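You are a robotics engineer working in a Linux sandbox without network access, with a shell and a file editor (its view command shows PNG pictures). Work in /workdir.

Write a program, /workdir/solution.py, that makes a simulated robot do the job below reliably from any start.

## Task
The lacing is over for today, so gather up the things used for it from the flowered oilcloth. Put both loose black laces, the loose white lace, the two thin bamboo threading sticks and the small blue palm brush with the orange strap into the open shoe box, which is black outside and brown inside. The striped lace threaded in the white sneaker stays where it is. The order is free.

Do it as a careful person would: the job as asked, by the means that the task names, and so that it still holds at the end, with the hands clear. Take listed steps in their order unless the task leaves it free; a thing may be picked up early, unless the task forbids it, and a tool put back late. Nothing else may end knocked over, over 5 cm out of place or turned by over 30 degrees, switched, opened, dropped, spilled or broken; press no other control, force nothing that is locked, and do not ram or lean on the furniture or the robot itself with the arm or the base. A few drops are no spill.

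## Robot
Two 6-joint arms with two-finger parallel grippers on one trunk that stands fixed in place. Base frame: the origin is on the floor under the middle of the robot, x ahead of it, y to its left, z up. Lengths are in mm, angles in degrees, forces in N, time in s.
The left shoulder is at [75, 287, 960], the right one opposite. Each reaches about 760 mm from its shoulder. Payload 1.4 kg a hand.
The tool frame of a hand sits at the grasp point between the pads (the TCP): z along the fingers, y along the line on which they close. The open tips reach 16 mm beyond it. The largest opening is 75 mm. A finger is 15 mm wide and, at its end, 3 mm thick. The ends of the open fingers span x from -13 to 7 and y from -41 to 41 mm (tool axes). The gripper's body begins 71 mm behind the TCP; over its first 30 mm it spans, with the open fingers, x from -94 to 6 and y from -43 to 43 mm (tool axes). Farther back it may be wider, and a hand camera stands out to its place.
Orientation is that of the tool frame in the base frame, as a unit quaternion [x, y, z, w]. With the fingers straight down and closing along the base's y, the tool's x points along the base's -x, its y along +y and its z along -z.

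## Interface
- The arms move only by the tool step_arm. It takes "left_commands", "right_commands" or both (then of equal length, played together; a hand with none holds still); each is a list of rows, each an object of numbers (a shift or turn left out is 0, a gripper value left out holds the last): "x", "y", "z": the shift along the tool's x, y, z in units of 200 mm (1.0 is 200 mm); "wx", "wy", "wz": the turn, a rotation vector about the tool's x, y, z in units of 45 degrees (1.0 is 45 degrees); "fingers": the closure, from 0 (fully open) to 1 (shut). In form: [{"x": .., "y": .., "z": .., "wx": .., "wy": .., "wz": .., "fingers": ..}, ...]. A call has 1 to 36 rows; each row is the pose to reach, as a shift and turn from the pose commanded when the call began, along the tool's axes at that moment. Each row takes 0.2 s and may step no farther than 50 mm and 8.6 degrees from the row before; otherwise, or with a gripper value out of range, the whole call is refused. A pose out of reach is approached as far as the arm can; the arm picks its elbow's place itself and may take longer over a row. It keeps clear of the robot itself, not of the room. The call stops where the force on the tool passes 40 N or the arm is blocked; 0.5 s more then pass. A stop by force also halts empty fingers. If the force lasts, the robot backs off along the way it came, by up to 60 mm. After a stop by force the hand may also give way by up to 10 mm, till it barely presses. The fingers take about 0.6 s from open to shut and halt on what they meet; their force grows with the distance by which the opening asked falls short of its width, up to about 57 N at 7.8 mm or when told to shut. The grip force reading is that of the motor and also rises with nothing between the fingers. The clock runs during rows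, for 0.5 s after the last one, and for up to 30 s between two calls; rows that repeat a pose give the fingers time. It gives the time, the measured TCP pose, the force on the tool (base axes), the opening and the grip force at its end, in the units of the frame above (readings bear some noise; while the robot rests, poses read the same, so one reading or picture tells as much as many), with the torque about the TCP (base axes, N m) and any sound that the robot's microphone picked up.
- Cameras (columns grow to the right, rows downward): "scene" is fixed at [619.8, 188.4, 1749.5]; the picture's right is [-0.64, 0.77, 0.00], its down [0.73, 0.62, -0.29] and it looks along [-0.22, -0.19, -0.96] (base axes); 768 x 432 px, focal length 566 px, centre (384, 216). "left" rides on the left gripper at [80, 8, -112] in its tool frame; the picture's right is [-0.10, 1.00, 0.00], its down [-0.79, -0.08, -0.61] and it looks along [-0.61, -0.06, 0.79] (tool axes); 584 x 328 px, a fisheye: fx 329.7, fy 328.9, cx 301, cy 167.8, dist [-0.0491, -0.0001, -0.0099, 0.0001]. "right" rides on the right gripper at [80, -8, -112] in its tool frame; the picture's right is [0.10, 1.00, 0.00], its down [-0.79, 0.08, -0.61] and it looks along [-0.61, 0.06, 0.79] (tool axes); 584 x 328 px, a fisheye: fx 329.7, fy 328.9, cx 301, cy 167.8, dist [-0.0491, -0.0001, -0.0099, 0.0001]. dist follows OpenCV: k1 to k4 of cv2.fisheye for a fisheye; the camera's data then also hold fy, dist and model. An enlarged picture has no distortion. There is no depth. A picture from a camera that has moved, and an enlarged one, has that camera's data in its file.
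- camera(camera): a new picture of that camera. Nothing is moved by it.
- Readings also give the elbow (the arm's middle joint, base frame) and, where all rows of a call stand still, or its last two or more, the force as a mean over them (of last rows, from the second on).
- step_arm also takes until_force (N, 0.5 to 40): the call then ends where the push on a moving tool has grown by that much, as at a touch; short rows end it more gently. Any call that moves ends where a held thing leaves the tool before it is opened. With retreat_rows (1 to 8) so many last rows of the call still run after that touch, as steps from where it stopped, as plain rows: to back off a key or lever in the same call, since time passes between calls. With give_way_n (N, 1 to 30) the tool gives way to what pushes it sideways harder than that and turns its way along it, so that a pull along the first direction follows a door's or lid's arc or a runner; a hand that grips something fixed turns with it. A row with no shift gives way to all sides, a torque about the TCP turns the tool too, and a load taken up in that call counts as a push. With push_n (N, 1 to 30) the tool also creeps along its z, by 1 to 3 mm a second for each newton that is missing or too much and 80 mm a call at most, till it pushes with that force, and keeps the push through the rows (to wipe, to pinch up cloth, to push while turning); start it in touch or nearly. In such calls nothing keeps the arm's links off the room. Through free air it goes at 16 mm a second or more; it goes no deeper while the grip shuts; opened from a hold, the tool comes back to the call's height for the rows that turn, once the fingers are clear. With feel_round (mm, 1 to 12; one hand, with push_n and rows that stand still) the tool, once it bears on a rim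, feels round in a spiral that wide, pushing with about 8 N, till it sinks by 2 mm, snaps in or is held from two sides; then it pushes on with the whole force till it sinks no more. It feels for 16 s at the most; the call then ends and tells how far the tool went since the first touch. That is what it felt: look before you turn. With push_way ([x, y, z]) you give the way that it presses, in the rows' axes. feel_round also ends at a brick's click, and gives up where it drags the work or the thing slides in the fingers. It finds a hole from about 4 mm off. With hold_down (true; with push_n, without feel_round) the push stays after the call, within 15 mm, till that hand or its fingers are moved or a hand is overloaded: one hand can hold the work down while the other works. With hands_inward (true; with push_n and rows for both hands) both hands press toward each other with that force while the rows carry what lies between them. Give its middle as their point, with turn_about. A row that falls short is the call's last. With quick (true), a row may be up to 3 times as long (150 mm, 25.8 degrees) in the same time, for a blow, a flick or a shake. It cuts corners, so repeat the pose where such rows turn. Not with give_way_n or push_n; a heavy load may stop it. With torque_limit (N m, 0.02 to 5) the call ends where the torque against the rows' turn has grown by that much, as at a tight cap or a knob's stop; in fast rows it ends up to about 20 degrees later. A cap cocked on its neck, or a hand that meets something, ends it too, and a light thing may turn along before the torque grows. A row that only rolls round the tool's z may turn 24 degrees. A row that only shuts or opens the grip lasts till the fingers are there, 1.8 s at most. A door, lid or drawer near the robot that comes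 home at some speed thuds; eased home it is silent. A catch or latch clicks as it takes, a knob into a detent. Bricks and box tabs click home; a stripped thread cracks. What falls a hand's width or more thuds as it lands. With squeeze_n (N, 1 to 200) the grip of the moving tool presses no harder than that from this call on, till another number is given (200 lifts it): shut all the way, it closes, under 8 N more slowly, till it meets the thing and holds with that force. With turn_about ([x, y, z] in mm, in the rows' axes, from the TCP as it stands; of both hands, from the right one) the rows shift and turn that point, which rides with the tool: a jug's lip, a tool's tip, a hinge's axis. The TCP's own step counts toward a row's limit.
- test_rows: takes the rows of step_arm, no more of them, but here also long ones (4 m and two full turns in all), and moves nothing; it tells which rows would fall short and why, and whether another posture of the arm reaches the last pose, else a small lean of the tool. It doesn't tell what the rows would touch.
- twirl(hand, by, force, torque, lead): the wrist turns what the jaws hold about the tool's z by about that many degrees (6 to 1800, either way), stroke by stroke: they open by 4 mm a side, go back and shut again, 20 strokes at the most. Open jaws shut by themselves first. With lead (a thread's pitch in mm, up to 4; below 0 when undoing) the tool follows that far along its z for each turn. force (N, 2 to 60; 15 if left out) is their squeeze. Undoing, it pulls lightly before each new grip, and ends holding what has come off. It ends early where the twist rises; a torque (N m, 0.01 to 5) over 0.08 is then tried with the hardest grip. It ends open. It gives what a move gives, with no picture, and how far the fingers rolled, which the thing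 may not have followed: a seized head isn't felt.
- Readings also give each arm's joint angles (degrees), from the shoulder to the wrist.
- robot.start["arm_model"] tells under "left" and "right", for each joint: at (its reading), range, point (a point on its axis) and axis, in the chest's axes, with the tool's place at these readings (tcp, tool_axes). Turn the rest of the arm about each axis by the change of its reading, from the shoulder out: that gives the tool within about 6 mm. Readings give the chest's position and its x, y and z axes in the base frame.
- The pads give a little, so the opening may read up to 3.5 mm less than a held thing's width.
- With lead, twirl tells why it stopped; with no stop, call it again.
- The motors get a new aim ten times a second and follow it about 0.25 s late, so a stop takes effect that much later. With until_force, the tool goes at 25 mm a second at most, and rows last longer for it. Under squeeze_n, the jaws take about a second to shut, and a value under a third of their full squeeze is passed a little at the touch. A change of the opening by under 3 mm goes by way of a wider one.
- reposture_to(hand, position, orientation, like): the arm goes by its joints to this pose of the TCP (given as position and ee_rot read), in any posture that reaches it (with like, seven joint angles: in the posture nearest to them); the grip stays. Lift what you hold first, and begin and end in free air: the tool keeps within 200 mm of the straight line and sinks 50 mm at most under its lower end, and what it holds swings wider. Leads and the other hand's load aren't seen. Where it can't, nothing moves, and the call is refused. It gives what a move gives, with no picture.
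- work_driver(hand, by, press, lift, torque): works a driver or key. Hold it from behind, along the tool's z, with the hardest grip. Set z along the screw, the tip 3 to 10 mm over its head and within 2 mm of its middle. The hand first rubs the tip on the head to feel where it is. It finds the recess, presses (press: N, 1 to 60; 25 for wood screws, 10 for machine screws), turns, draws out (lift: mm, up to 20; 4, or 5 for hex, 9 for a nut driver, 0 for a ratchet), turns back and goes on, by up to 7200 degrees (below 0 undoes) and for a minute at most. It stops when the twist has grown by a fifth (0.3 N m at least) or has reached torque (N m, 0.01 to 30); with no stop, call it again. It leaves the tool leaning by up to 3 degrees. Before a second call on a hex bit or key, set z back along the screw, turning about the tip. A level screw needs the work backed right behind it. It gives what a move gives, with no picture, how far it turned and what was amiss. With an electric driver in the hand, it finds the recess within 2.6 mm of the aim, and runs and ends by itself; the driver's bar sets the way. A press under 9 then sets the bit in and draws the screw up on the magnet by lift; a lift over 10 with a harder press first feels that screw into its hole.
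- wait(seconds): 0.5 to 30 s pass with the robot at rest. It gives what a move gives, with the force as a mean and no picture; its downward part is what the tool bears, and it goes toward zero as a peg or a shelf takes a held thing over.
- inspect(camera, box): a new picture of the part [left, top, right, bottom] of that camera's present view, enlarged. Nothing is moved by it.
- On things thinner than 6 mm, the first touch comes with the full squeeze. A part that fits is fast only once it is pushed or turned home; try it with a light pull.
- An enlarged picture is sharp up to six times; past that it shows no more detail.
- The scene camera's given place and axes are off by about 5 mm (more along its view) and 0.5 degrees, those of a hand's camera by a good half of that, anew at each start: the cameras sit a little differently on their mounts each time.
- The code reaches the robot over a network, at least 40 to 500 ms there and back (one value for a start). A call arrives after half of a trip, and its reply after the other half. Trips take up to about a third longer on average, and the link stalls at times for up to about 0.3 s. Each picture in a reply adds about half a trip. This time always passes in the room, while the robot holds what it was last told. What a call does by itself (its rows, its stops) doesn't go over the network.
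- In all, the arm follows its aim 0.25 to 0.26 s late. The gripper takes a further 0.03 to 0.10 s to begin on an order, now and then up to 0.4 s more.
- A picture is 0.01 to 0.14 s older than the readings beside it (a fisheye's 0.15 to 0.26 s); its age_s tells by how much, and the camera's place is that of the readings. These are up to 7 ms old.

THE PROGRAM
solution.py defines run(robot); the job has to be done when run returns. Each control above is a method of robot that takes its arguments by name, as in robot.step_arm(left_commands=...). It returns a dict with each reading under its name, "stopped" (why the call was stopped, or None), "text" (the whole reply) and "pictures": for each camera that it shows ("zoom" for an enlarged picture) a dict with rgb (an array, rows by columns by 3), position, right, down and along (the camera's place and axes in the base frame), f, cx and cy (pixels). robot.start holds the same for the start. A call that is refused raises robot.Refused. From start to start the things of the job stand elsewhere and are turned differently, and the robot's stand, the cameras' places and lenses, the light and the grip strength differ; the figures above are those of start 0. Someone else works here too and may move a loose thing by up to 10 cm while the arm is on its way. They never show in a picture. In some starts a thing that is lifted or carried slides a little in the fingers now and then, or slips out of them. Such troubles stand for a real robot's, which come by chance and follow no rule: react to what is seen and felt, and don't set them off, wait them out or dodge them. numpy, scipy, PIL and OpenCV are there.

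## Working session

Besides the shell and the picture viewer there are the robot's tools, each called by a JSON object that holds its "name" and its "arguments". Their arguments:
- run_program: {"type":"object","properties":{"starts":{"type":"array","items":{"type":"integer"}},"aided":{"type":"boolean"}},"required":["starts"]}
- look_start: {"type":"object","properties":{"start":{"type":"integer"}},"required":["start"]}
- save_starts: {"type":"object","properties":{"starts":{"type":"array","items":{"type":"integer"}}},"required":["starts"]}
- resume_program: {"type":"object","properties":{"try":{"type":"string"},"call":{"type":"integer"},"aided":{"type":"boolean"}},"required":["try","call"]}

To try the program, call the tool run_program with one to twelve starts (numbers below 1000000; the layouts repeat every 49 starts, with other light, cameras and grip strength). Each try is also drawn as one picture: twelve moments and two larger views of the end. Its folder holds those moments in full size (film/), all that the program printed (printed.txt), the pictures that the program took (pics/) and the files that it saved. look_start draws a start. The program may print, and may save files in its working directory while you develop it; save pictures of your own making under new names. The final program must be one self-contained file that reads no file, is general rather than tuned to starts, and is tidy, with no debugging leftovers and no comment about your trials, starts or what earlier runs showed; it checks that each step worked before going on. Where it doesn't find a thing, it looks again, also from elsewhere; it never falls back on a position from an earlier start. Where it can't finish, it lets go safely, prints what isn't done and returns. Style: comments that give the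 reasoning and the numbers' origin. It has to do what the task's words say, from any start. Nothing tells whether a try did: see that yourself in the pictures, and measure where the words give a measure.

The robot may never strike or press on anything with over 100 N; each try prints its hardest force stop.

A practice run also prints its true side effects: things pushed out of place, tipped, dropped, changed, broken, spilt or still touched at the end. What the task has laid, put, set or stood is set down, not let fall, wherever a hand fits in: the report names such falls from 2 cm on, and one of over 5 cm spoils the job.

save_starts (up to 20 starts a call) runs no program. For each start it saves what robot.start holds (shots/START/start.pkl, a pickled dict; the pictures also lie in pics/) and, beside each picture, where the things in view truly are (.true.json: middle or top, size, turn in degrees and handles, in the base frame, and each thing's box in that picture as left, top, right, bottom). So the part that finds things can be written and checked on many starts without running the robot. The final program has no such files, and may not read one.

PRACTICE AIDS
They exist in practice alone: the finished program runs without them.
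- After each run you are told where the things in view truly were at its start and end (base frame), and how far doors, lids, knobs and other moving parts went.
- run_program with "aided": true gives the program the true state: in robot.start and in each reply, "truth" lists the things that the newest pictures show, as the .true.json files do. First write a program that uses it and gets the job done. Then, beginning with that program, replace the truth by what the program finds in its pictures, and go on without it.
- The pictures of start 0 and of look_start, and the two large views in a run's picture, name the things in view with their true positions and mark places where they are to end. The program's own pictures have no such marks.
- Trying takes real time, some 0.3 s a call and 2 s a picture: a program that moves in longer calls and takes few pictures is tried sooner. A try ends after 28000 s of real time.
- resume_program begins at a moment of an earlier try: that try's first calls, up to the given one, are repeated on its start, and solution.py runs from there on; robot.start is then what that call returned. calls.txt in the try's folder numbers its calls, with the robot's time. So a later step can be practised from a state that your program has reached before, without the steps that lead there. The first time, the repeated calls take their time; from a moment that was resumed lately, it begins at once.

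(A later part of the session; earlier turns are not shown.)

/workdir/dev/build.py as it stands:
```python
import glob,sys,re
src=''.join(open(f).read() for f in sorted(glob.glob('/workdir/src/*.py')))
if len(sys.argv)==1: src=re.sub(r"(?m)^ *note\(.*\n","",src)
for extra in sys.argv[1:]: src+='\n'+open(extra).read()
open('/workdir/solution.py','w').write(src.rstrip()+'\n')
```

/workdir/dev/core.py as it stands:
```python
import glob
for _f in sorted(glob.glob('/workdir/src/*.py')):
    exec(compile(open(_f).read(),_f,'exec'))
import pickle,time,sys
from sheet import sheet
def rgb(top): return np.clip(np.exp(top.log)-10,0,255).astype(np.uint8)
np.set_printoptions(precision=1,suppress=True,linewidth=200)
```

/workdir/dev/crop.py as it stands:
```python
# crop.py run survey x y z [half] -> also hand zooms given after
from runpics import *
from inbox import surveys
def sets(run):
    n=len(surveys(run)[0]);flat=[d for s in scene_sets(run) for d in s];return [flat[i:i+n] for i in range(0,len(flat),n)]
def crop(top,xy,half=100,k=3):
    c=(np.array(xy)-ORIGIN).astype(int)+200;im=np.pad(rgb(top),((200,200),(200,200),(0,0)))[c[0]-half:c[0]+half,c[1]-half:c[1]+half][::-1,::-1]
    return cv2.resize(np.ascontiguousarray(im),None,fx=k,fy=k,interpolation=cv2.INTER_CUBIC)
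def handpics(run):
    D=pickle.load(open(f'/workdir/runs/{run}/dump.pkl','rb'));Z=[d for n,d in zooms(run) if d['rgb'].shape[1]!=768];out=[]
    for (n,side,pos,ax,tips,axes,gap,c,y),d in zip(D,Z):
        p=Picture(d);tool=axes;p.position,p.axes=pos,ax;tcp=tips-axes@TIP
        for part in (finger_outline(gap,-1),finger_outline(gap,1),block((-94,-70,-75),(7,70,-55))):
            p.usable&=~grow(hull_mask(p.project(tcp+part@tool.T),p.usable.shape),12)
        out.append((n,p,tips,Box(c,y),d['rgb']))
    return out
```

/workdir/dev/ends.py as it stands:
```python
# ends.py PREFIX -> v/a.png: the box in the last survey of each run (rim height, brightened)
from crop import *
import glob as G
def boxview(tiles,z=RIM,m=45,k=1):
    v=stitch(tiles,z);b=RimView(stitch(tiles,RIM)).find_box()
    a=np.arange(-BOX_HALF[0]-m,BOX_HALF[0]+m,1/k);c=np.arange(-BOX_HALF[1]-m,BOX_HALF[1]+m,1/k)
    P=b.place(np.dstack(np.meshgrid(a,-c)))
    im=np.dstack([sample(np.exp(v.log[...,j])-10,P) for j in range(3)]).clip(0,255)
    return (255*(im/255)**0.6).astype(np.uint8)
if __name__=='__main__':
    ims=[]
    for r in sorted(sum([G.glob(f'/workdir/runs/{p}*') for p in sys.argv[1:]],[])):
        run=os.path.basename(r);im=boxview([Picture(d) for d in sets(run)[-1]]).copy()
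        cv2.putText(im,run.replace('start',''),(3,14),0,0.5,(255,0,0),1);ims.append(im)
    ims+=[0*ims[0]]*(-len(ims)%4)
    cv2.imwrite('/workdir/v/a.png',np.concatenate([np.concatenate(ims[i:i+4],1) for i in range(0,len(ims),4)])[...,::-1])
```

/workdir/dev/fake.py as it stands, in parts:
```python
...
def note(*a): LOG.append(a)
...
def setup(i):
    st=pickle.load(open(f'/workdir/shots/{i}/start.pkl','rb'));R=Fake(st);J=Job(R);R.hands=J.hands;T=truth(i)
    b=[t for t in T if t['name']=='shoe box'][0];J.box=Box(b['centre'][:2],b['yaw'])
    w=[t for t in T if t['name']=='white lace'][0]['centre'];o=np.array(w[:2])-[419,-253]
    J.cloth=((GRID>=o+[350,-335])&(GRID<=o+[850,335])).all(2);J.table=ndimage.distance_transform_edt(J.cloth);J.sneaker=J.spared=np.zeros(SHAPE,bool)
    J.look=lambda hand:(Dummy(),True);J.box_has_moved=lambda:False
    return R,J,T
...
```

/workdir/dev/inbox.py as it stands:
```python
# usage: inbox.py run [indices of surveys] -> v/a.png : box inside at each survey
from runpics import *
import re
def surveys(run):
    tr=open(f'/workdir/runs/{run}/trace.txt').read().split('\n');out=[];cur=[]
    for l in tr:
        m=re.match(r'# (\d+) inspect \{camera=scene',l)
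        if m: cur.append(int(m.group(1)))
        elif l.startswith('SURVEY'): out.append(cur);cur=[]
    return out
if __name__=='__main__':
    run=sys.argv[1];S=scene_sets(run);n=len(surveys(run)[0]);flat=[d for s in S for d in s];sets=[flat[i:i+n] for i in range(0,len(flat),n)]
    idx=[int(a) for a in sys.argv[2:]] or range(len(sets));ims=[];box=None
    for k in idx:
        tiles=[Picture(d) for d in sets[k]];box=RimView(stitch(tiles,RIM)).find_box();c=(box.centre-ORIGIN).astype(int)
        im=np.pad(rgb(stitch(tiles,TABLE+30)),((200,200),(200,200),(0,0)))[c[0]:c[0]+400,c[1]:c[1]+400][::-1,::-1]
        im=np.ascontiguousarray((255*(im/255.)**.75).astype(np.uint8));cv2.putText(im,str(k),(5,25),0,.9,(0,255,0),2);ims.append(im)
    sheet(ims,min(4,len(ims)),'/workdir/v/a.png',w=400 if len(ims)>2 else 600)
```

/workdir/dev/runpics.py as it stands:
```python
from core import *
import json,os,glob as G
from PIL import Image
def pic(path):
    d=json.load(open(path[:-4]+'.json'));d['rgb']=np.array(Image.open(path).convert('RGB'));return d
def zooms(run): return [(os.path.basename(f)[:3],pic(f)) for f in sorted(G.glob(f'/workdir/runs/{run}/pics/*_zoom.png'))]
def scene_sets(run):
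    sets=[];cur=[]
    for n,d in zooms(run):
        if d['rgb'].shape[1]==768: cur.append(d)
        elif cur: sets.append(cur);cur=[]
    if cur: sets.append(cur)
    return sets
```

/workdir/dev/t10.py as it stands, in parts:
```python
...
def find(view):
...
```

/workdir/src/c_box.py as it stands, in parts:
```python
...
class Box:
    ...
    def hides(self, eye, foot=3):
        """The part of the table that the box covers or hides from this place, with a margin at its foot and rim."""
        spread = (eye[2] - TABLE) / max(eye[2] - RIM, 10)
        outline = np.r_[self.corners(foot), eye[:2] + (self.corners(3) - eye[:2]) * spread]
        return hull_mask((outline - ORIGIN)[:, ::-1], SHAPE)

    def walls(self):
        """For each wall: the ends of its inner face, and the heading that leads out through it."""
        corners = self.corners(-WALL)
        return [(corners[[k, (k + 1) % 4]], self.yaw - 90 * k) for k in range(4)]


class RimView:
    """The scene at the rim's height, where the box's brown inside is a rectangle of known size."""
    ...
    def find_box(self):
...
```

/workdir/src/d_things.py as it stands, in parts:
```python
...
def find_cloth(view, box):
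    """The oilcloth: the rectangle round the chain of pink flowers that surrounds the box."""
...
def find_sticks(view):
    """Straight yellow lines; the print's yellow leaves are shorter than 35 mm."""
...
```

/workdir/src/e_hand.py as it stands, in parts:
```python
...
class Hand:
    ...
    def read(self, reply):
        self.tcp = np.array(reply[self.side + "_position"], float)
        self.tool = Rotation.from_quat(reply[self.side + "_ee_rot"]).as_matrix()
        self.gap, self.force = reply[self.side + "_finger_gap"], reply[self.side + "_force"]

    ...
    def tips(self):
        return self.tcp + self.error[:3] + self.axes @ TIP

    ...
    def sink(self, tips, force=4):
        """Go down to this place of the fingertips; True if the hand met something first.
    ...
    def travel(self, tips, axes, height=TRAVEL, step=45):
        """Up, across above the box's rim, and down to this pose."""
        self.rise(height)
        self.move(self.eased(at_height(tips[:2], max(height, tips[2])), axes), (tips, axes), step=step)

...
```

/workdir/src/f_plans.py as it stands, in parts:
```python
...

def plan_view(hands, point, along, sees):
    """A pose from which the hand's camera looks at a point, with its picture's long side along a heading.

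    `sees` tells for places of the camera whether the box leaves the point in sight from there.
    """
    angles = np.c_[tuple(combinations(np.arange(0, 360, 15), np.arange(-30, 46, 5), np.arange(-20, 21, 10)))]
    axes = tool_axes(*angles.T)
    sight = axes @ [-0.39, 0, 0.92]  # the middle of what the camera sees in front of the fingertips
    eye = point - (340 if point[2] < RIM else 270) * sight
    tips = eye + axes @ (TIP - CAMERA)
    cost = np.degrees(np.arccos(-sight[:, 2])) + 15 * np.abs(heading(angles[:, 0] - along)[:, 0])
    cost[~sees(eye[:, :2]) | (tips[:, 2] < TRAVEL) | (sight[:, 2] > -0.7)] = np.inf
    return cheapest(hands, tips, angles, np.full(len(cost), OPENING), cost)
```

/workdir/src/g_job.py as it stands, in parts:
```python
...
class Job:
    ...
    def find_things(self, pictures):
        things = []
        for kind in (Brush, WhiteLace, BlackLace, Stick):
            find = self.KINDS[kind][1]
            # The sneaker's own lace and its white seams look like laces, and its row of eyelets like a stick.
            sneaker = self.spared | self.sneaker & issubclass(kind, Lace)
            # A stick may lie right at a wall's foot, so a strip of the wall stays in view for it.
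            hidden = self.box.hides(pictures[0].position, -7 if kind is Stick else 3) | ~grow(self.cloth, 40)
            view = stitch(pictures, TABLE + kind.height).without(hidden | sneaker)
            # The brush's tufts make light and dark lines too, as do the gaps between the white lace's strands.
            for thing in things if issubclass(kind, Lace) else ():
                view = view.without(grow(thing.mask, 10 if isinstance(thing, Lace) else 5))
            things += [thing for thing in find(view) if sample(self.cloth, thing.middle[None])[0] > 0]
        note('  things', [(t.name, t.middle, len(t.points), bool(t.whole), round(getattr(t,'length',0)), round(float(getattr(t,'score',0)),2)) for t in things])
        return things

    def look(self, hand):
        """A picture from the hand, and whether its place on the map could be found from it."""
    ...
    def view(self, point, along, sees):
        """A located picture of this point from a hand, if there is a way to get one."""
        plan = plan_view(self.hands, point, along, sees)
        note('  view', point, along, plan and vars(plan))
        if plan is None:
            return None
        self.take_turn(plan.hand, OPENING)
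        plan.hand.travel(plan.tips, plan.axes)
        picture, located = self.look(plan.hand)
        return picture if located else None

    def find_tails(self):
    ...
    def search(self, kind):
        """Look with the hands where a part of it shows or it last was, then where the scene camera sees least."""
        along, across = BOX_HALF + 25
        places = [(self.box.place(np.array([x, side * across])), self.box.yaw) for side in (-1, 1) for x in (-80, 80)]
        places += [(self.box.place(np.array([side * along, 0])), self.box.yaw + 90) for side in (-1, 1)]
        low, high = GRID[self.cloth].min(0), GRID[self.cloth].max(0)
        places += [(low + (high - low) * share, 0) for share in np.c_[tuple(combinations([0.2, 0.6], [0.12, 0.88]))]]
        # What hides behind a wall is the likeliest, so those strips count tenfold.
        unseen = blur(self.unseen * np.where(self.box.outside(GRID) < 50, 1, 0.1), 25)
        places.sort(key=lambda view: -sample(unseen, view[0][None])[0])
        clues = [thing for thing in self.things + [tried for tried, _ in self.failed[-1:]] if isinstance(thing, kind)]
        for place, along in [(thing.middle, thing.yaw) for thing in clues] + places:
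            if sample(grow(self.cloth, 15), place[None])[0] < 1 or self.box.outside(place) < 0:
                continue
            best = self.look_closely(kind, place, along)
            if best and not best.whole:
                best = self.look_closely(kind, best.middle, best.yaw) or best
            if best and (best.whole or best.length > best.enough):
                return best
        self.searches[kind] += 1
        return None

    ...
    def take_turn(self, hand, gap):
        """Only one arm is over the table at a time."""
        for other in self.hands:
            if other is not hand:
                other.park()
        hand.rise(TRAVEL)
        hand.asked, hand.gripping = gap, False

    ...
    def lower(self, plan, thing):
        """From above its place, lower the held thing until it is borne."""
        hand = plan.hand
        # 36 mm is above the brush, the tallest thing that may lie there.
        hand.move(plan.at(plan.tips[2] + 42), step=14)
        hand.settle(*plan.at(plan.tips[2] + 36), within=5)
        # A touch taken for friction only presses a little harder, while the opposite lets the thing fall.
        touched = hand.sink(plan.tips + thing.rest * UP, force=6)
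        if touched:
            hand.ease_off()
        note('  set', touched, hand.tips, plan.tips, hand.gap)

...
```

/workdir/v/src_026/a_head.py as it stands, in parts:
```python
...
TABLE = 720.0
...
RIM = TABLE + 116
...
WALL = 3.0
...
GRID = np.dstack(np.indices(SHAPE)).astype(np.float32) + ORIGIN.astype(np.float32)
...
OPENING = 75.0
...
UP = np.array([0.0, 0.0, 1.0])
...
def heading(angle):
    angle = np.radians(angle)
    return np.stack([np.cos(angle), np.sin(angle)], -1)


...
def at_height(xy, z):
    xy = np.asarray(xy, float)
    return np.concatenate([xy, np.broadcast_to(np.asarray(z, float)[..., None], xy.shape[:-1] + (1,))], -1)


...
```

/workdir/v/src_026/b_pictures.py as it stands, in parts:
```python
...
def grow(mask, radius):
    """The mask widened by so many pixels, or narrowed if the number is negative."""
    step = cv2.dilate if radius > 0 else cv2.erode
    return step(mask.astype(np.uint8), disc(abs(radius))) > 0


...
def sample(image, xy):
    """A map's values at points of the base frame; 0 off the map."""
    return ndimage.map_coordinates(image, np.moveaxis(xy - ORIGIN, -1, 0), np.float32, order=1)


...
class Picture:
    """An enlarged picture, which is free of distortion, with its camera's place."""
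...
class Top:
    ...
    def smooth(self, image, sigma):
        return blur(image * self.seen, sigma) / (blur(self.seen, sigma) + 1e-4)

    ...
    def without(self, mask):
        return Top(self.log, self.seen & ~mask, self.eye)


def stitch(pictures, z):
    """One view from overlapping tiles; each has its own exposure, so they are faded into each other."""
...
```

View /workdir/v/a.png

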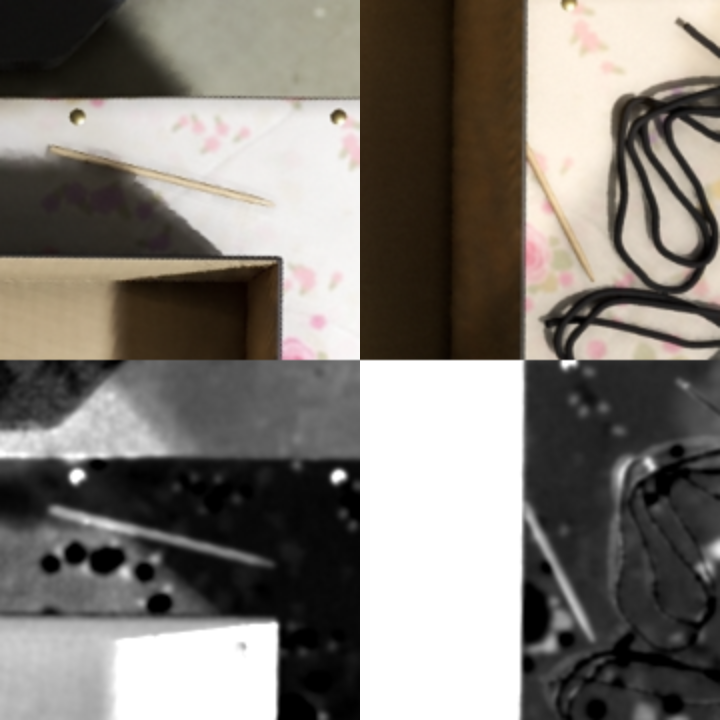

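```bash
cd /workdir/dev && cat > t41.py <<'E'
from crop import *
np.set_printoptions(precision=2,suppress=True,linewidth=220)
def prof(v,c,yaw,al):
    P=np.array(c)+np.array(al)[:,None,None]*heading(yaw)+np.arange(-8,9.)[:,None]*heading(yaw+90)
    Y=sample(v.smooth(v.yellow,1),P).mean(0);L=sample(v.smooth(v.light,1),P).mean(0);K=sample(v.smooth(v.pink,1),P).mean(0)
    print(' Y',(100*(Y-Y[0])).round().astype(int),'\n P',(100*(K-K[0])).round().astype(int),'\n L',L.round(1))
v=stitch([Picture(d) for d in sets('030_start121')[-1]],TABLE+2);print('121 shade part');prof(v,(398.1,115),75.8,np.arange(-70,-45));print('121 lit');prof(v,(398.1,115),75.8,np.arange(-20,20))
S=sets('030_start129');tiles=[Picture(d) for d in S[4]];v=stitch(tiles,TABLE+2)
b=RimView(stitch(tiles,RIM)).find_box();t0=[Picture(d) for d in S[0]];cl=find_cloth(stitch(t0,TABLE).without(b.hides(t0[0].position)),b);print(GRID[cl].min(0),GRID[cl].max(0))
for s in find_sticks(v.without(b.hides(tiles[0].position,-7)|~grow(cl,40))):
    print(s.middle,round(s.yaw),round(s.length),round(s.score),s.whole);prof(v,s.ends.mean(0),s.yaw,np.arange(-25,25))
E
python3 t41.py; cat stickset.py | head -30
```

```text
121 shade part
 Y [ 0 -1 -2 -1  0  3  6  7  7  4 -1 -5 -7 -7 -8 -7 -7] 
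 P [ 0  0  0  0  1  3  4  4  3  2  0 -2 -3 -4 -4 -4 -4] 
 L [4.3 4.4 4.5 4.5 4.6 4.6 4.8 4.9 5.  5.1 5.2 5.3 5.3 5.4 5.4 5.4 5.4]
121 lit
 Y [ 0 -1 -1 -1  0  3  7 11 12 11  6  2  0 -1 -1 -1 -1] 
 P [ 0  0  0  0  0  2  4  5  6  5  3  1  0  0  0 -1 -1] 
 L [5.3 5.4 5.4 5.4 5.4 5.3 5.3 5.3 5.3 5.3 5.3 5.4 5.4 5.4 5.5 5.5 5.5]
[ 242. -340.] [779. 351.]
[244.68 229.5 ] 92 121 87 True
 Y [ 0  0  0  1  3  7 12 15 15 13 10  9  8  7  7  7  7] 
 P [0 0 0 1 2 4 5 5 4 2 1 0 0 0 0 0 0] 
 L [5.5 5.4 5.4 5.4 5.2 5.  4.7 4.6 4.7 4.9 5.  5.1 5.2 5.2 5.2 5.2 5.2]
[341.94 179.51] 27 58 47 False
 Y [ 0  0 -1 -2 -2  0  5 10 11  9  5  1 -2 -3 -3 -3 -3] 
 P [ 0  0  1  2  3  4  6  8  7  5  3  1  0 -1 -1 -1 -1] 
 L [5.4 5.4 5.4 5.4 5.4 5.3 5.2 5.1 5.2 5.3 5.3 5.4 5.4 5.4 5.4 5.4 5.4]
# cache of views (yellow, seen) with true sticks, from the runs' first surveys and early hand pictures
from crop import *
from layout import truth
import glob as G
def make(run):
    f=f'/workdir/v/ss_{run}.pkl'
    if os.path.exists(f): return pickle.load(open(f,'rb'))
    i=int(run.split('start')[1]);T=truth(i%49)
    if run.startswith('008'):
        D=pickle.load(open(f'/workdir/runs/{run}/log.pkl','rb'));tiles=[Picture(t) for t in D['tiles']];HP=[]
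        c=f'/workdir/v/cache_{run}.pkl'
        if os.path.exists(c):
            import data;HP=data.load(run)[2][:4]
    else:
        tr=open(f'/workdir/runs/{run}/trace.txt').read()
        n=len(re.findall('inspect {camera=scene',tr[:tr.index('  things')]));tiles=[Picture(d) for d in scene_sets(run)[0][:n]]
        cut=re.search(r'FETCH bamboo.*?# (\d+) [^\n]*\n  down',tr,re.S);last=int(cut.group(1)) if cut else 999
        mv=re.search(r'# (\d+) [^\n]*\n[^#]*SETBACK the bamboo stick has been moved',tr)
        if mv: last=min(last,int(mv.group(1))-30)
        HP=[h[1] for h in handpics(run) if h[0]<last and h[2][2]>860][:8]
    box=RimView(stitch(tiles,RIM)).find_box();v=stitch(tiles,TABLE).without(box.hides(tiles[0].position));cloth=find_cloth(v,box);sn=find_sneaker(v.without(~cloth))
    off=box.centre-[t for t in T if t['name']=='shoe box'][0]['centre'][:2]
    st=[np.array(t['centre'][:2])+off+np.outer([-.5,.5],heading(t['yaw']))*t['size'][0] for t in T if 'stick' in t['name']]
    out=[]
    for k,P in enumerate([tiles]+[[p] for p in HP]):
        v=stitch(P,TABLE+2).without(box.hides(P[0].position)|~grow(cloth,40)|grow(sn,-90))
        out.append((f'{run}/{k}',np.clip(np.exp(v.log)-10,0,255).astype(np.float16),v.seen,st,cloth))
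    pickle.dump(out,open(f,'wb'));return out
import re
def runs():
```

```bash
cd /workdir && python3 - <<'E'
def sub(f,a,b,n=1):
    s=open(f).read(); assert s.count(a)==n,(f,a,s.count(a)); open(f,'w').write(s.replace(a,b))
f='src/g_job.py'
sub(f,'''            things += [thing for thing in find(view) if sample(self.cloth, thing.middle[None])[0] > 0]
''','''            # In warm light the cloth's own edge looks like a stick, so a thing must reach 12 mm inland.
            things += [thing for thing in find(view)
                       if sample(self.cloth, thing.middle[None])[0] > 0 and self.table[thing.mask].max() > 12]
''')
sub(f,'''            if best and (best.whole or best.length > best.enough):
''','''            # Part of it may be lost in the edge of a shadow, so a second search asks for much less.
            if best and (best.whole or best.length > best.enough * 0.6 ** self.searches[kind]):
''')
sub(f,'''        """A located picture of this point from a hand, if there is a way to get one."""
        plan = plan_view(self.hands, point, along, sees)
        note('  view', point, along, plan and vars(plan))
        if plan is None:
            return None
        self.take_turn(plan.hand, OPENING)
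        plan.hand.travel(plan.tips, plan.axes)
        picture, located = self.look(plan.hand)
        return picture if located else None
''','''        """A located picture of this point from a hand, taken from farther off if it shows too little cloth."""
        for distance in (340 if point[2] < RIM else 270) + np.array([0, 110]):
            plan = plan_view(self.hands, point, distance, along, sees)
            note('  view', point, along, plan and vars(plan))
            if plan:
                self.take_turn(plan.hand, OPENING)
                plan.hand.travel(plan.tips, plan.axes)
                picture, located = self.look(plan.hand)
                if located:
                    return picture
        return None
''')
f='src/f_plans.py'
sub(f,"def plan_view(hands, point, along, sees):","def plan_view(hands, point, distance, along, sees):")
sub(f,"point - (340 if point[2] < RIM else 270) * sight","point - distance * sight")
E
grep -n "plan_view" dev/*.py; sed -i 's/plan_view(J.hands,\(at_height([^)]*)\),/plan_view(J.hands,\1,270,/' dev/fake.py; grep -n "plan_view" dev/fake.py; cd dev; cat > t42.py <<'E'
from fake import *
for i in (26,0,3,11,19,34):
    R,J,T=setup(i);s=''
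    for ends,o in J.box.walls():
        for d in (270,380):
            p=plan_view(J.hands,at_height(ends.mean(0),RIM),d,o+90,lambda eye:(ends[0]-eye)@heading(o)>90)
            s+=(f' {p.hand.side[0]}z{p.tips[2]:.0f}p{p.pitch:.0f}' if p else ' -')
        s+=' |'
    print(i,s)
E
python3 t42.py
```

```text
dev/fake.py:66:        out+=' v%s,'%('+' if plan_view(J.hands,at_height(ends.mean(0),RIM),o_+90,lambda eye:(ends[0]-eye)@heading(o_)>90) else '-')
66:        out+=' v%s,'%('+' if plan_view(J.hands,at_height(ends.mean(0),270,RIM),o_+90,lambda eye:(ends[0]-eye)@heading(o_)>90) else '-')
26  lz956p0 lz1038p5 | lz956p0 rz1049p-30 | lz951p-20 lz1049p-30 | rz956p0 lz1049p-30 |
0  rz956p0 lz1020p15 | lz955p0 rz1049p-30 | lz949p-25 lz1049p-30 | rz955p0 lz1049p-30 |
3  lz955p0 rz1049p-30 | rz946p-30 rz1049p-30 | rz956p0 rz1049p-5 | rz956p0 - |
11  lz956p0 lz1038p5 | rz952p-15 rz1052p-25 | lz951p-20 lz1049p-30 | rz955p0 rz1049p-5 |
19  rz952p-10 rz1049p-30 | lz955p0 lz1049p-30 | rz956p0 rz1049p-5 | lz956p0 rz1049p-30 |
34  rz955p0 rz1038p5 | lz955p0 lz1044p0 | lz949p-25 lz1052p-25 | rz955p0 lz1049p-30 |
```

```bash
cd /workdir/dev && sed -i 's/at_height(ends.mean(0),270,RIM),/at_height(ends.mean(0),RIM),270,/' fake.py && python3 build.py x_log.py && python3 -m py_compile ../solution.py
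```

```text
(no output)
```

{"name": "run_program", "arguments": {"starts": [121,124,129,133,134,135,136,137,147,148,149,150]}}

```text
start 121: the program ran to its end; ended at 896 s after 444 calls; force stops 0; side effects: none; picture: runs/031_start121/film.png
truly, at the start (base frame, mm): black lace middle [420.0, 271.0, 725.0]; shoe box middle [532.0, -4.0, 778.0], turned 89.0 degrees; black lace middle [545.0, 275.0, 725.0]; bamboo lacing stick middle [469.0, -182.0, 722.0], turned -2.0 degrees; short bamboo stick middle [388.0, 108.0, 722.0], turned 76.0 degrees; white lace middle [419.0, -253.0, 727.0]; blue palm brush middle [557.0, -246.0, 734.0], turned 165.0 degrees
truly, at the end (base frame, mm): black lace middle [520.0, -75.0, 732.0]; shoe box middle [532.0, -4.0, 778.0], turned 89.0 degrees; black lace middle [520.0, -75.0, 737.0]; bamboo lacing stick middle [600.0, -31.0, 729.0], turned -78.0 degrees; short bamboo stick middle [504.0, -66.0, 742.0], turned -141.0 degrees; white lace middle [552.0, -101.0, 730.0]; blue palm brush middle [538.0, 27.0, 738.0], turned -106.0 degrees
All six things are in the box.

start 124: the program ran to its end; ended at 580 s after 349 calls; force stops 0; side effects: none; picture: runs/031_start124/film.png
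truly, at the start (base frame, mm): black lace middle [370.0, 271.0, 725.0]; shoe box middle [415.0, 10.0, 778.0], turned -180.0 degrees; black lace middle [495.0, 275.0, 725.0]; bamboo lacing stick middle [462.0, -119.0, 722.0], turned -9.0 degrees; short bamboo stick middle [389.0, 198.0, 722.0], turned 13.0 degrees; white lace middle [369.0, -252.0, 727.0]; blue palm brush middle [482.0, -287.0, 734.0], turned -62.0 degrees
truly, at the end (base frame, mm): black lace middle [484.0, 26.0, 733.0]; shoe box middle [415.0, 10.0, 778.0], turned -180.0 degrees; black lace middle [500.0, -2.0, 738.0]; bamboo lacing stick middle [443.0, 64.0, 726.0], turned -1.0 degrees; short bamboo stick middle [340.0, -37.0, 726.0], turned -1.0 degrees; white lace middle [489.0, 2.0, 730.0]; blue palm brush middle [402.0, 11.0, 738.0], turned -179.0 degrees
All six things are in the box.

start 129: the program ran to its end; ended at 606 s after 369 calls; force stops 0; side effects: none; picture: runs/031_start129/film.png
truly, at the start (base frame, mm): black lace middle [320.0, 271.0, 725.0]; shoe box middle [361.0, 43.0, 778.0], turned -1.0 degrees; black lace middle [445.0, 275.0, 725.0]; bamboo lacing stick middle [460.0, -158.0, 722.0], turned -153.0 degrees; short bamboo stick middle [346.0, 181.0, 722.0], turned 27.0 degrees; white lace middle [319.0, -252.0, 727.0]; blue palm brush middle [526.0, -289.0, 735.0], turned -107.0 degrees
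truly, at the end (base frame, mm): black lace middle [452.0, 63.0, 734.0]; shoe box middle [361.0, 43.0, 778.0], turned -1.0 degrees; black lace middle [433.0, 83.0, 738.0]; bamboo lacing stick middle [441.0, 26.0, 726.0], turned -49.0 degrees; short bamboo stick middle [397.0, -6.0, 726.0], turned 1.0 degrees; white lace middle [465.0, 30.0, 732.0]; blue palm brush middle [346.0, 40.0, 738.0], turned 179.0 degrees
Trying again: the blue palm brush has been moved.
All six things are in the box.

start 133: the program ran to its end; ended at 517 s after 337 calls; force stops 0; side effects: short bamboo stick was let fall 2 cm into its place; picture: runs/031_start133/film.png
truly, at the start (base frame, mm): black lace middle [370.0, 271.0, 725.0]; shoe box middle [415.0, 10.0, 778.0], turned -180.0 degrees; black lace middle [495.0, 275.0, 725.0]; bamboo lacing stick middle [361.0, -148.0, 722.0], turned -34.0 degrees; short bamboo stick middle [355.0, 163.0, 722.0], turned 156.0 degrees; white lace middle [369.0, -252.0, 727.0]; blue palm brush middle [572.0, -284.0, 735.0], turned -19.0 degrees
truly, at the end (base frame, mm): black lace middle [335.0, 24.0, 736.0]; shoe box middle [415.0, 10.0, 778.0], turned -180.0 degrees; black lace middle [339.0, 3.0, 742.0]; bamboo lacing stick middle [390.0, 101.0, 726.0], turned 0.0 degrees; short bamboo stick middle [429.0, -42.0, 726.0], turned 167.0 degrees; white lace middle [334.0, 13.0, 730.0]; blue palm brush middle [443.0, 10.0, 738.0], turned 1.0 degrees
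All six things are in the box.

start 134: the program ran to its end; ended at 586 s after 348 calls; force stops 0; side effects: none; picture: runs/031_start134/film.png
truly, at the start (base frame, mm): black lace middle [320.0, 221.0, 725.0]; shoe box middle [365.0, -40.0, 778.0], turned 180.0 degrees; black lace middle [445.0, 225.0, 725.0]; bamboo lacing stick middle [468.0, -259.0, 722.0], turned -8.0 degrees; short bamboo stick middle [312.0, 106.0, 722.0], turned -31.0 degrees; white lace middle [319.0, -303.0, 727.0]; blue palm brush middle [423.0, -330.0, 734.0], turned 99.0 degrees
truly, at the end (base frame, mm): black lace middle [454.0, -34.0, 735.0]; shoe box middle [365.0, -40.0, 778.0], turned 180.0 degrees; black lace middle [435.0, -5.0, 738.0]; bamboo lacing stick middle [409.0, -91.0, 726.0], turned -3.0 degrees; short bamboo stick middle [445.0, -60.0, 726.0], turned -34.0 degrees; white lace middle [475.0, -59.0, 732.0]; blue palm brush middle [348.0, -40.0, 738.0], turned 0.0 degrees
All six things are in the box.

start 135: the program ran to its end; ended at 551 s after 343 calls; force stops 0; side effects: none; picture: runs/031_start135/film.png
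truly, at the start (base frame, mm): black lace middle [320.0, 221.0, 725.0]; shoe box middle [375.0, -40.0, 778.0], turned 1.0 degrees; black lace middle [445.0, 225.0, 725.0]; bamboo lacing stick middle [323.0, -228.0, 722.0], turned 14.0 degrees; short bamboo stick middle [351.0, 92.0, 722.0], turned 177.0 degrees; white lace middle [319.0, -302.0, 727.0]; blue palm brush middle [543.0, -327.0, 735.0], turned 11.0 degrees
truly, at the end (base frame, mm): black lace middle [293.0, -23.0, 733.0]; shoe box middle [375.0, -40.0, 778.0], turned 1.0 degrees; black lace middle [303.0, -11.0, 738.0]; bamboo lacing stick middle [342.0, -97.0, 726.0], turned -1.0 degrees; short bamboo stick middle [435.0, 11.0, 726.0], turned 180.0 degrees; white lace middle [281.0, -54.0, 731.0]; blue palm brush middle [388.0, -40.0, 738.0], turned 1.0 degrees
All six things are in the box.

start 136: the program ran to its end; ended at 590 s after 333 calls; force stops 0; side effects: none; picture: runs/031_start136/film.png
truly, at the start (base frame, mm): black lace middle [370.0, 271.0, 725.0]; shoe box middle [415.0, 10.0, 778.0], turned -180.0 degrees; black lace middle [495.0, 275.0, 725.0]; bamboo lacing stick middle [389.0, -171.0, 722.0], turned -162.0 degrees; short bamboo stick middle [380.0, 156.0, 722.0], turned -141.0 degrees; white lace middle [369.0, -252.0, 727.0]; blue palm brush middle [538.0, -277.0, 734.0], turned 106.0 degrees
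truly, at the end (base frame, mm): black lace middle [465.0, 32.0, 738.0]; shoe box middle [415.0, 10.0, 778.0], turned 180.0 degrees; black lace middle [479.0, 12.0, 743.0]; bamboo lacing stick middle [459.0, 60.0, 726.0], turned 164.0 degrees; short bamboo stick middle [470.0, -45.0, 726.0], turned -173.0 degrees; white lace middle [470.0, 4.0, 730.0]; blue palm brush middle [386.0, 1.0, 738.0], turned 1.0 degrees
All six things are in the box.

start 137: the program ran to its end; ended at 714 s after 379 calls; force stops 0; side effects: none; picture: runs/031_start137/film.png
truly, at the start (base frame, mm): black lace middle [420.0, 271.0, 725.0]; shoe box middle [465.0, 10.0, 778.0], turned -180.0 degrees; black lace middle [545.0, 275.0, 725.0]; bamboo lacing stick middle [483.0, -155.0, 722.0], turned 13.0 degrees; short bamboo stick middle [448.0, 166.0, 722.0], turned -134.0 degrees; white lace middle [419.0, -252.0, 727.0]; blue palm brush middle [550.0, -225.0, 734.0], turned 114.0 degrees
truly, at the end (base frame, mm): black lace middle [449.0, 25.0, 730.0]; shoe box middle [465.0, 10.0, 778.0], turned -180.0 degrees; black lace middle [447.0, 34.0, 735.0]; bamboo lacing stick middle [446.0, -40.0, 726.0], turned -13.0 degrees; short bamboo stick middle [428.0, 29.0, 741.0], turned 30.0 degrees; white lace middle [399.0, 65.0, 732.0]; blue palm brush middle [538.0, -22.0, 738.0], turned 141.0 degrees
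Trying again: the blue palm brush has been moved.
All six things are in the box.

start 147: the program ran to its end; ended at 624 s after 364 calls; force stops 0; side effects: none; picture: runs/031_start147/film.png
truly, at the start (base frame, mm): black lace middle [420.0, 271.0, 725.0]; shoe box middle [465.0, 10.0, 778.0], turned -180.0 degrees; black lace middle [545.0, 275.0, 725.0]; bamboo lacing stick middle [514.0, -224.0, 722.0], turned 94.0 degrees; short bamboo stick middle [419.0, 143.0, 722.0], turned 23.0 degrees; white lace middle [419.0, -252.0, 727.0]; blue palm brush middle [603.0, -239.0, 735.0], turned 65.0 degrees
truly, at the end (base frame, mm): black lace middle [382.0, -7.0, 735.0]; shoe box middle [465.0, 10.0, 778.0], turned -180.0 degrees; black lace middle [551.0, 25.0, 731.0]; bamboo lacing stick middle [508.0, -7.0, 742.0], turned 147.0 degrees; short bamboo stick middle [535.0, 48.0, 726.0], turned -150.0 degrees; white lace middle [388.0, -30.0, 731.0]; blue palm brush middle [437.0, 49.0, 738.0], turned 106.0 degrees
All six things are in the box.

start 148: the program ran to its end; ended at 796 s after 388 calls; force stops 0; side effects: none; picture: runs/031_start148/film.png
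truly, at the start (base frame, mm): black lace middle [370.0, 221.0, 725.0]; shoe box middle [386.0, -42.0, 778.0], turned -87.0 degrees; black lace middle [495.0, 225.0, 725.0]; bamboo lacing stick middle [410.0, -215.0, 722.0], turned -180.0 degrees; short bamboo stick middle [369.0, 148.0, 722.0], turned -1.0 degrees; white lace middle [369.0, -302.0, 727.0]; blue palm brush middle [542.0, -198.0, 734.0], turned -66.0 degrees
truly, at the end (base frame, mm): black lace middle [369.0, 34.0, 731.0]; shoe box middle [386.0, -37.0, 778.0], turned -87.0 degrees; black lace middle [386.0, 26.0, 733.0]; bamboo lacing stick middle [356.0, -16.0, 742.0], turned -91.0 degrees; short bamboo stick middle [434.0, -53.0, 726.0], turned -86.0 degrees; white lace middle [403.0, -25.0, 731.0]; blue palm brush middle [388.0, -114.0, 738.0], turned 101.0 degrees
All six things are in the box.

start 149: the program ran to its end; ended at 681 s after 397 calls; force stops 0; side effects: none; picture: runs/031_start149/film.png
truly, at the start (base frame, mm): black lace middle [370.0, 271.0, 725.0]; shoe box middle [442.0, -37.0, 778.0], turned 1.0 degrees; black lace middle [495.0, 275.0, 725.0]; bamboo lacing stick middle [388.0, -159.0, 722.0], turned -6.0 degrees; short bamboo stick middle [342.0, 174.0, 722.0], turned 35.0 degrees; white lace middle [369.0, -253.0, 727.0]; blue palm brush middle [525.0, -246.0, 734.0], turned 159.0 degrees
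truly, at the end (base frame, mm): black lace middle [522.0, -25.0, 735.0]; shoe box middle [442.0, -37.0, 778.0], turned 1.0 degrees; black lace middle [529.0, -53.0, 737.0]; bamboo lacing stick middle [413.0, 10.0, 728.0], turned 1.0 degrees; short bamboo stick middle [379.0, -91.0, 726.0], turned 24.0 degrees; white lace middle [343.0, -38.0, 731.0]; blue palm brush middle [441.0, -35.0, 738.0], turned -178.0 degrees
All six things are in the box.

start 150: the program ran to its end; ended at 695 s after 411 calls; force stops 0; side effects: none; picture: runs/031_start150/film.png
truly, at the start (base frame, mm): black lace middle [420.0, 221.0, 725.0]; shoe box middle [453.0, -42.0, 778.0], turned 88.0 degrees; black lace middle [545.0, 225.0, 725.0]; bamboo lacing stick middle [410.0, -256.0, 722.0], turned 4.0 degrees; short bamboo stick middle [430.0, 125.0, 722.0], turned -180.0 degrees; white lace middle [419.0, -302.0, 727.0]; blue palm brush middle [616.0, -187.0, 735.0], turned -85.0 degrees
truly, at the end (base frame, mm): black lace middle [429.0, -125.0, 729.0]; shoe box middle [454.0, -45.0, 778.0], turned 88.0 degrees; black lace middle [429.0, -118.0, 739.0]; bamboo lacing stick middle [423.0, -26.0, 726.0], turned -83.0 degrees; short bamboo stick middle [521.0, -30.0, 726.0], turned 82.0 degrees; white lace middle [462.0, -85.0, 729.0]; blue palm brush middle [424.0, 49.0, 741.0], turned -61.0 degrees
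All six things are in the box.
```

```bash
cd /workdir/dev && python3 ends.py 031; python3 - <<'E'
import cv2
im=cv2.imread('/workdir/v/a.png');cv2.imwrite('/workdir/v/a.png',cv2.resize(im,None,fx=.75,fy=.75,interpolation=cv2.INTER_AREA))
E
cd ..; grep -n 'placing\|  set' runs/031_start133/trace.txt | cut -c1-130; grep -v 'inspect\|^~' runs/031_start133/trace.txt | tac | awk '/  set/{p++} p>=1' | head -16 | tac | cut -c1-110
```

```text
53:  placing {hand=right tips=[453.9   8.  725.1] gap=75 cost=18.81 yaw=-0.08 pitch=20 lean=0 floor=727.1}
77:  set False [454.4   8.9 731.6] [453.9   8.  725.1] 48.5
137:  placing {hand=right tips=[394.   56.  726.1] gap=24 cost=61.01 yaw=-0.07 pitch=0 lean=12 floor=729.24}
163:  set False [394.1  56.1 732.1] [394.   56.  726.1] 2.8
222:  placing {hand=left tips=[438.9 -32.  742.4] gap=24 cost=204.68 yaw=344.92 pitch=30 lean=-24 floor=751.2}
250:  set False [440.3 -32.8 748.5] [438.9 -32.  742.4] 2.8
310:  placing {hand=right tips=[348.9   8.2 723.5] gap=75 cost=49.01 yaw=-0.08 pitch=-5 lean=0 floor=724.05}
333:  set False [348.8   7.7 737.8] [348.9   8.2 723.5] 9.5
395:  placing {hand=left tips=[348.9   8.2 723.5] gap=55 cost=58.96 yaw=-0.09 pitch=-5 lean=0 floor=724.05}
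420:  set False [348.7   8.3 739.2] [348.9   8.2 723.5] 3.8
483:  placing {hand=left tips=[348.9   0.2 723.6] gap=55 cost=78.15 yaw=14.9 pitch=-5 lean=0 floor=724.13}
510:  set False [349.1  -1.1 738.7] [348.9   0.2 723.6] 5
# 310 t=484.2 l 2 d [  3.1 -14.5  11.7] -> (345.2 1.1 873.3) F (-3.2 2.5 0.4) gap 5 20 
# 311 camera {camera=scene}
  box 0.65 (0.78 [-1.1 -1.2])
# 312 t=487.6 l 12 d [-6.6  0.2 91.3] -> (348.1 -2.9 784.3) F (0.7 0.1 1.9) gap 5 20.5 
# 313 t=488.4 l 1 d [ 1.5  2.7 12.3] -> (346.3 -1.4 771.8) F (-0.1 -0.5 1.9) gap 5 20.3 
# 314 t=489.2 l 1 d [0.3 0.4 2.5] -> (345.7 -0.7 769.4) F (0 0 2.3) gap 5 20.3 
# 315 t=490.0 l 1 d [ 0.1 -0.   2.5] -> (344.9 -0.4 766.9) F (-0.7 -0.5 2.2) gap 5 20 
# 316 t=490.8 l 1 d [-0.3 -0.3  2.5] -> (345.2 -0.7 764.1) F (-3.8 3.6 2.3) gap 5 19.9 
# 317 t=491.6 l 1 d [-0.2 -0.1  2.5] -> (344.9 -1 761.6) F (-1.7 0.8 2.6) gap 5 20.3 
# 318 t=492.4 l 1 d [-0.4  0.   2.5] -> (345.1 -1 758.3) F (-0.3 -0.3 2) gap 5 20 
# 319 t=493.2 l 1 d [-0.3  0.   2.5] -> (345.4 -0.6 756.6) F (-1.3 0.6 2.7) gap 5 20.6 
# 320 t=494.0 l 1 d [-0.1 -0.1  2.5] -> (345.5 -1 754.5) F (-0.1 -0.6 2.4) gap 5 20.4 
# 321 t=494.8 l 1 d [-0.1  0.1  2.5] -> (345.3 -1.2 753.2) F (-0.4 0.7 1.6) gap 5 20.1 
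# 322 t=495.7 l 1 d [-0.2  0.2  2.5] -> (344.9 -2.2 752.5) F (2.3 -1.8 1.5) gap 5 19.9 
# 323 t=496.5 l 1 d [-0.2  0.   2.5] -> (345.5 -2.2 751.2) F (0 1.3 3.3) gap 5 20.3 
  set False [349.1  -1.1 738.7] [348.9   0.2 723.6] 5
```

View /workdir/v/a.png

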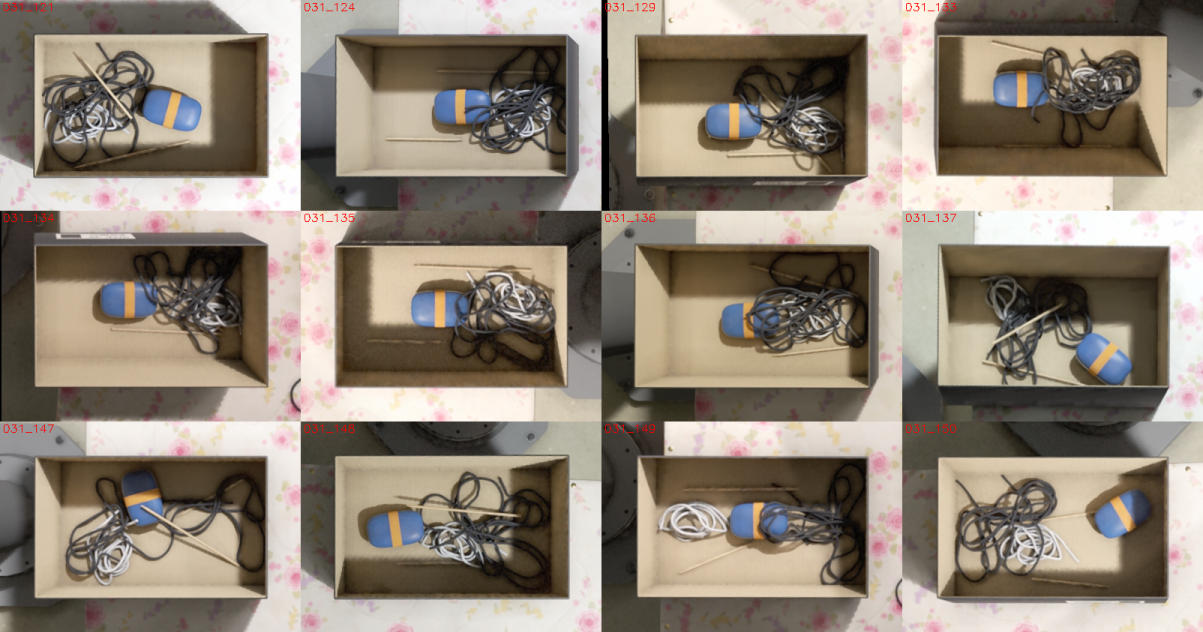

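```bash
cd /workdir && grep 'FETCH bamboo' runs/031_start133/trace.txt | cut -c1-140; python3 - <<'E'
def sub(f,a,b,n=1):
    s=open(f).read(); assert s.count(a)==n,(f,a,s.count(a)); open(f,'w').write(s.replace(a,b))
f='src/g_job.py'
sub(f,'''        # A touch taken for friction only presses a little harder, while the opposite lets the thing fall.
        touched = hand.sink(plan.tips + thing.rest * UP, force=6)
''','''        # Held aslant, the thing's middle stays higher; what that comes to beyond 6 mm is taken off the spare height.
        rest = np.clip(thing.rest - (plan.tips[2] - TABLE - WALL - 6), 0, thing.rest)
        # A touch taken for friction only presses a little harder, while the opposite lets the thing fall.
        touched = hand.sink(plan.tips + rest * UP, force=6)
''')
E
grep -h '  placing' runs/03[01]_*/trace.txt | sed 's/.*tips=\[[^]]* \([0-9.]*\) *\] gap=\([0-9]*\).*/\2 \1/' | awk '{if($2>729)print}' | sort | tr '\n' ';'; echo; grep -h '  placing' runs/03[01]_*/trace.txt | wc -l;  cd dev && python3 build.py x_log.py
```

```text
FETCH bamboo stick [ 369.4 -148.4] {hand=right tips=[ 369.4 -148.4  720. ] gap=18 cost=0 yaw=324.68 pitch=0 lean=0 floor=720} None
FETCH bamboo stick [373.2 155.7] {hand=left tips=[373.2 155.7 720. ] gap=18 cost=28 yaw=335.75 pitch=40 lean=0 floor=723.86} None
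24 729.1;24 729.1;24 729.1;24 729.1;24 729.1;24 729.1;24 730.2;24 730.2;24 730.2;24 730.3;24 730.3;24 730.5;24 730.6;24 730.6;24 730.6;24 730.7;24 730.8;24 731.1;24 731.3;24 731.7;24 734.7;24 742.4;55 729.9;75 730.1;75 731.3;75 731.3;75 734.5;
145
```

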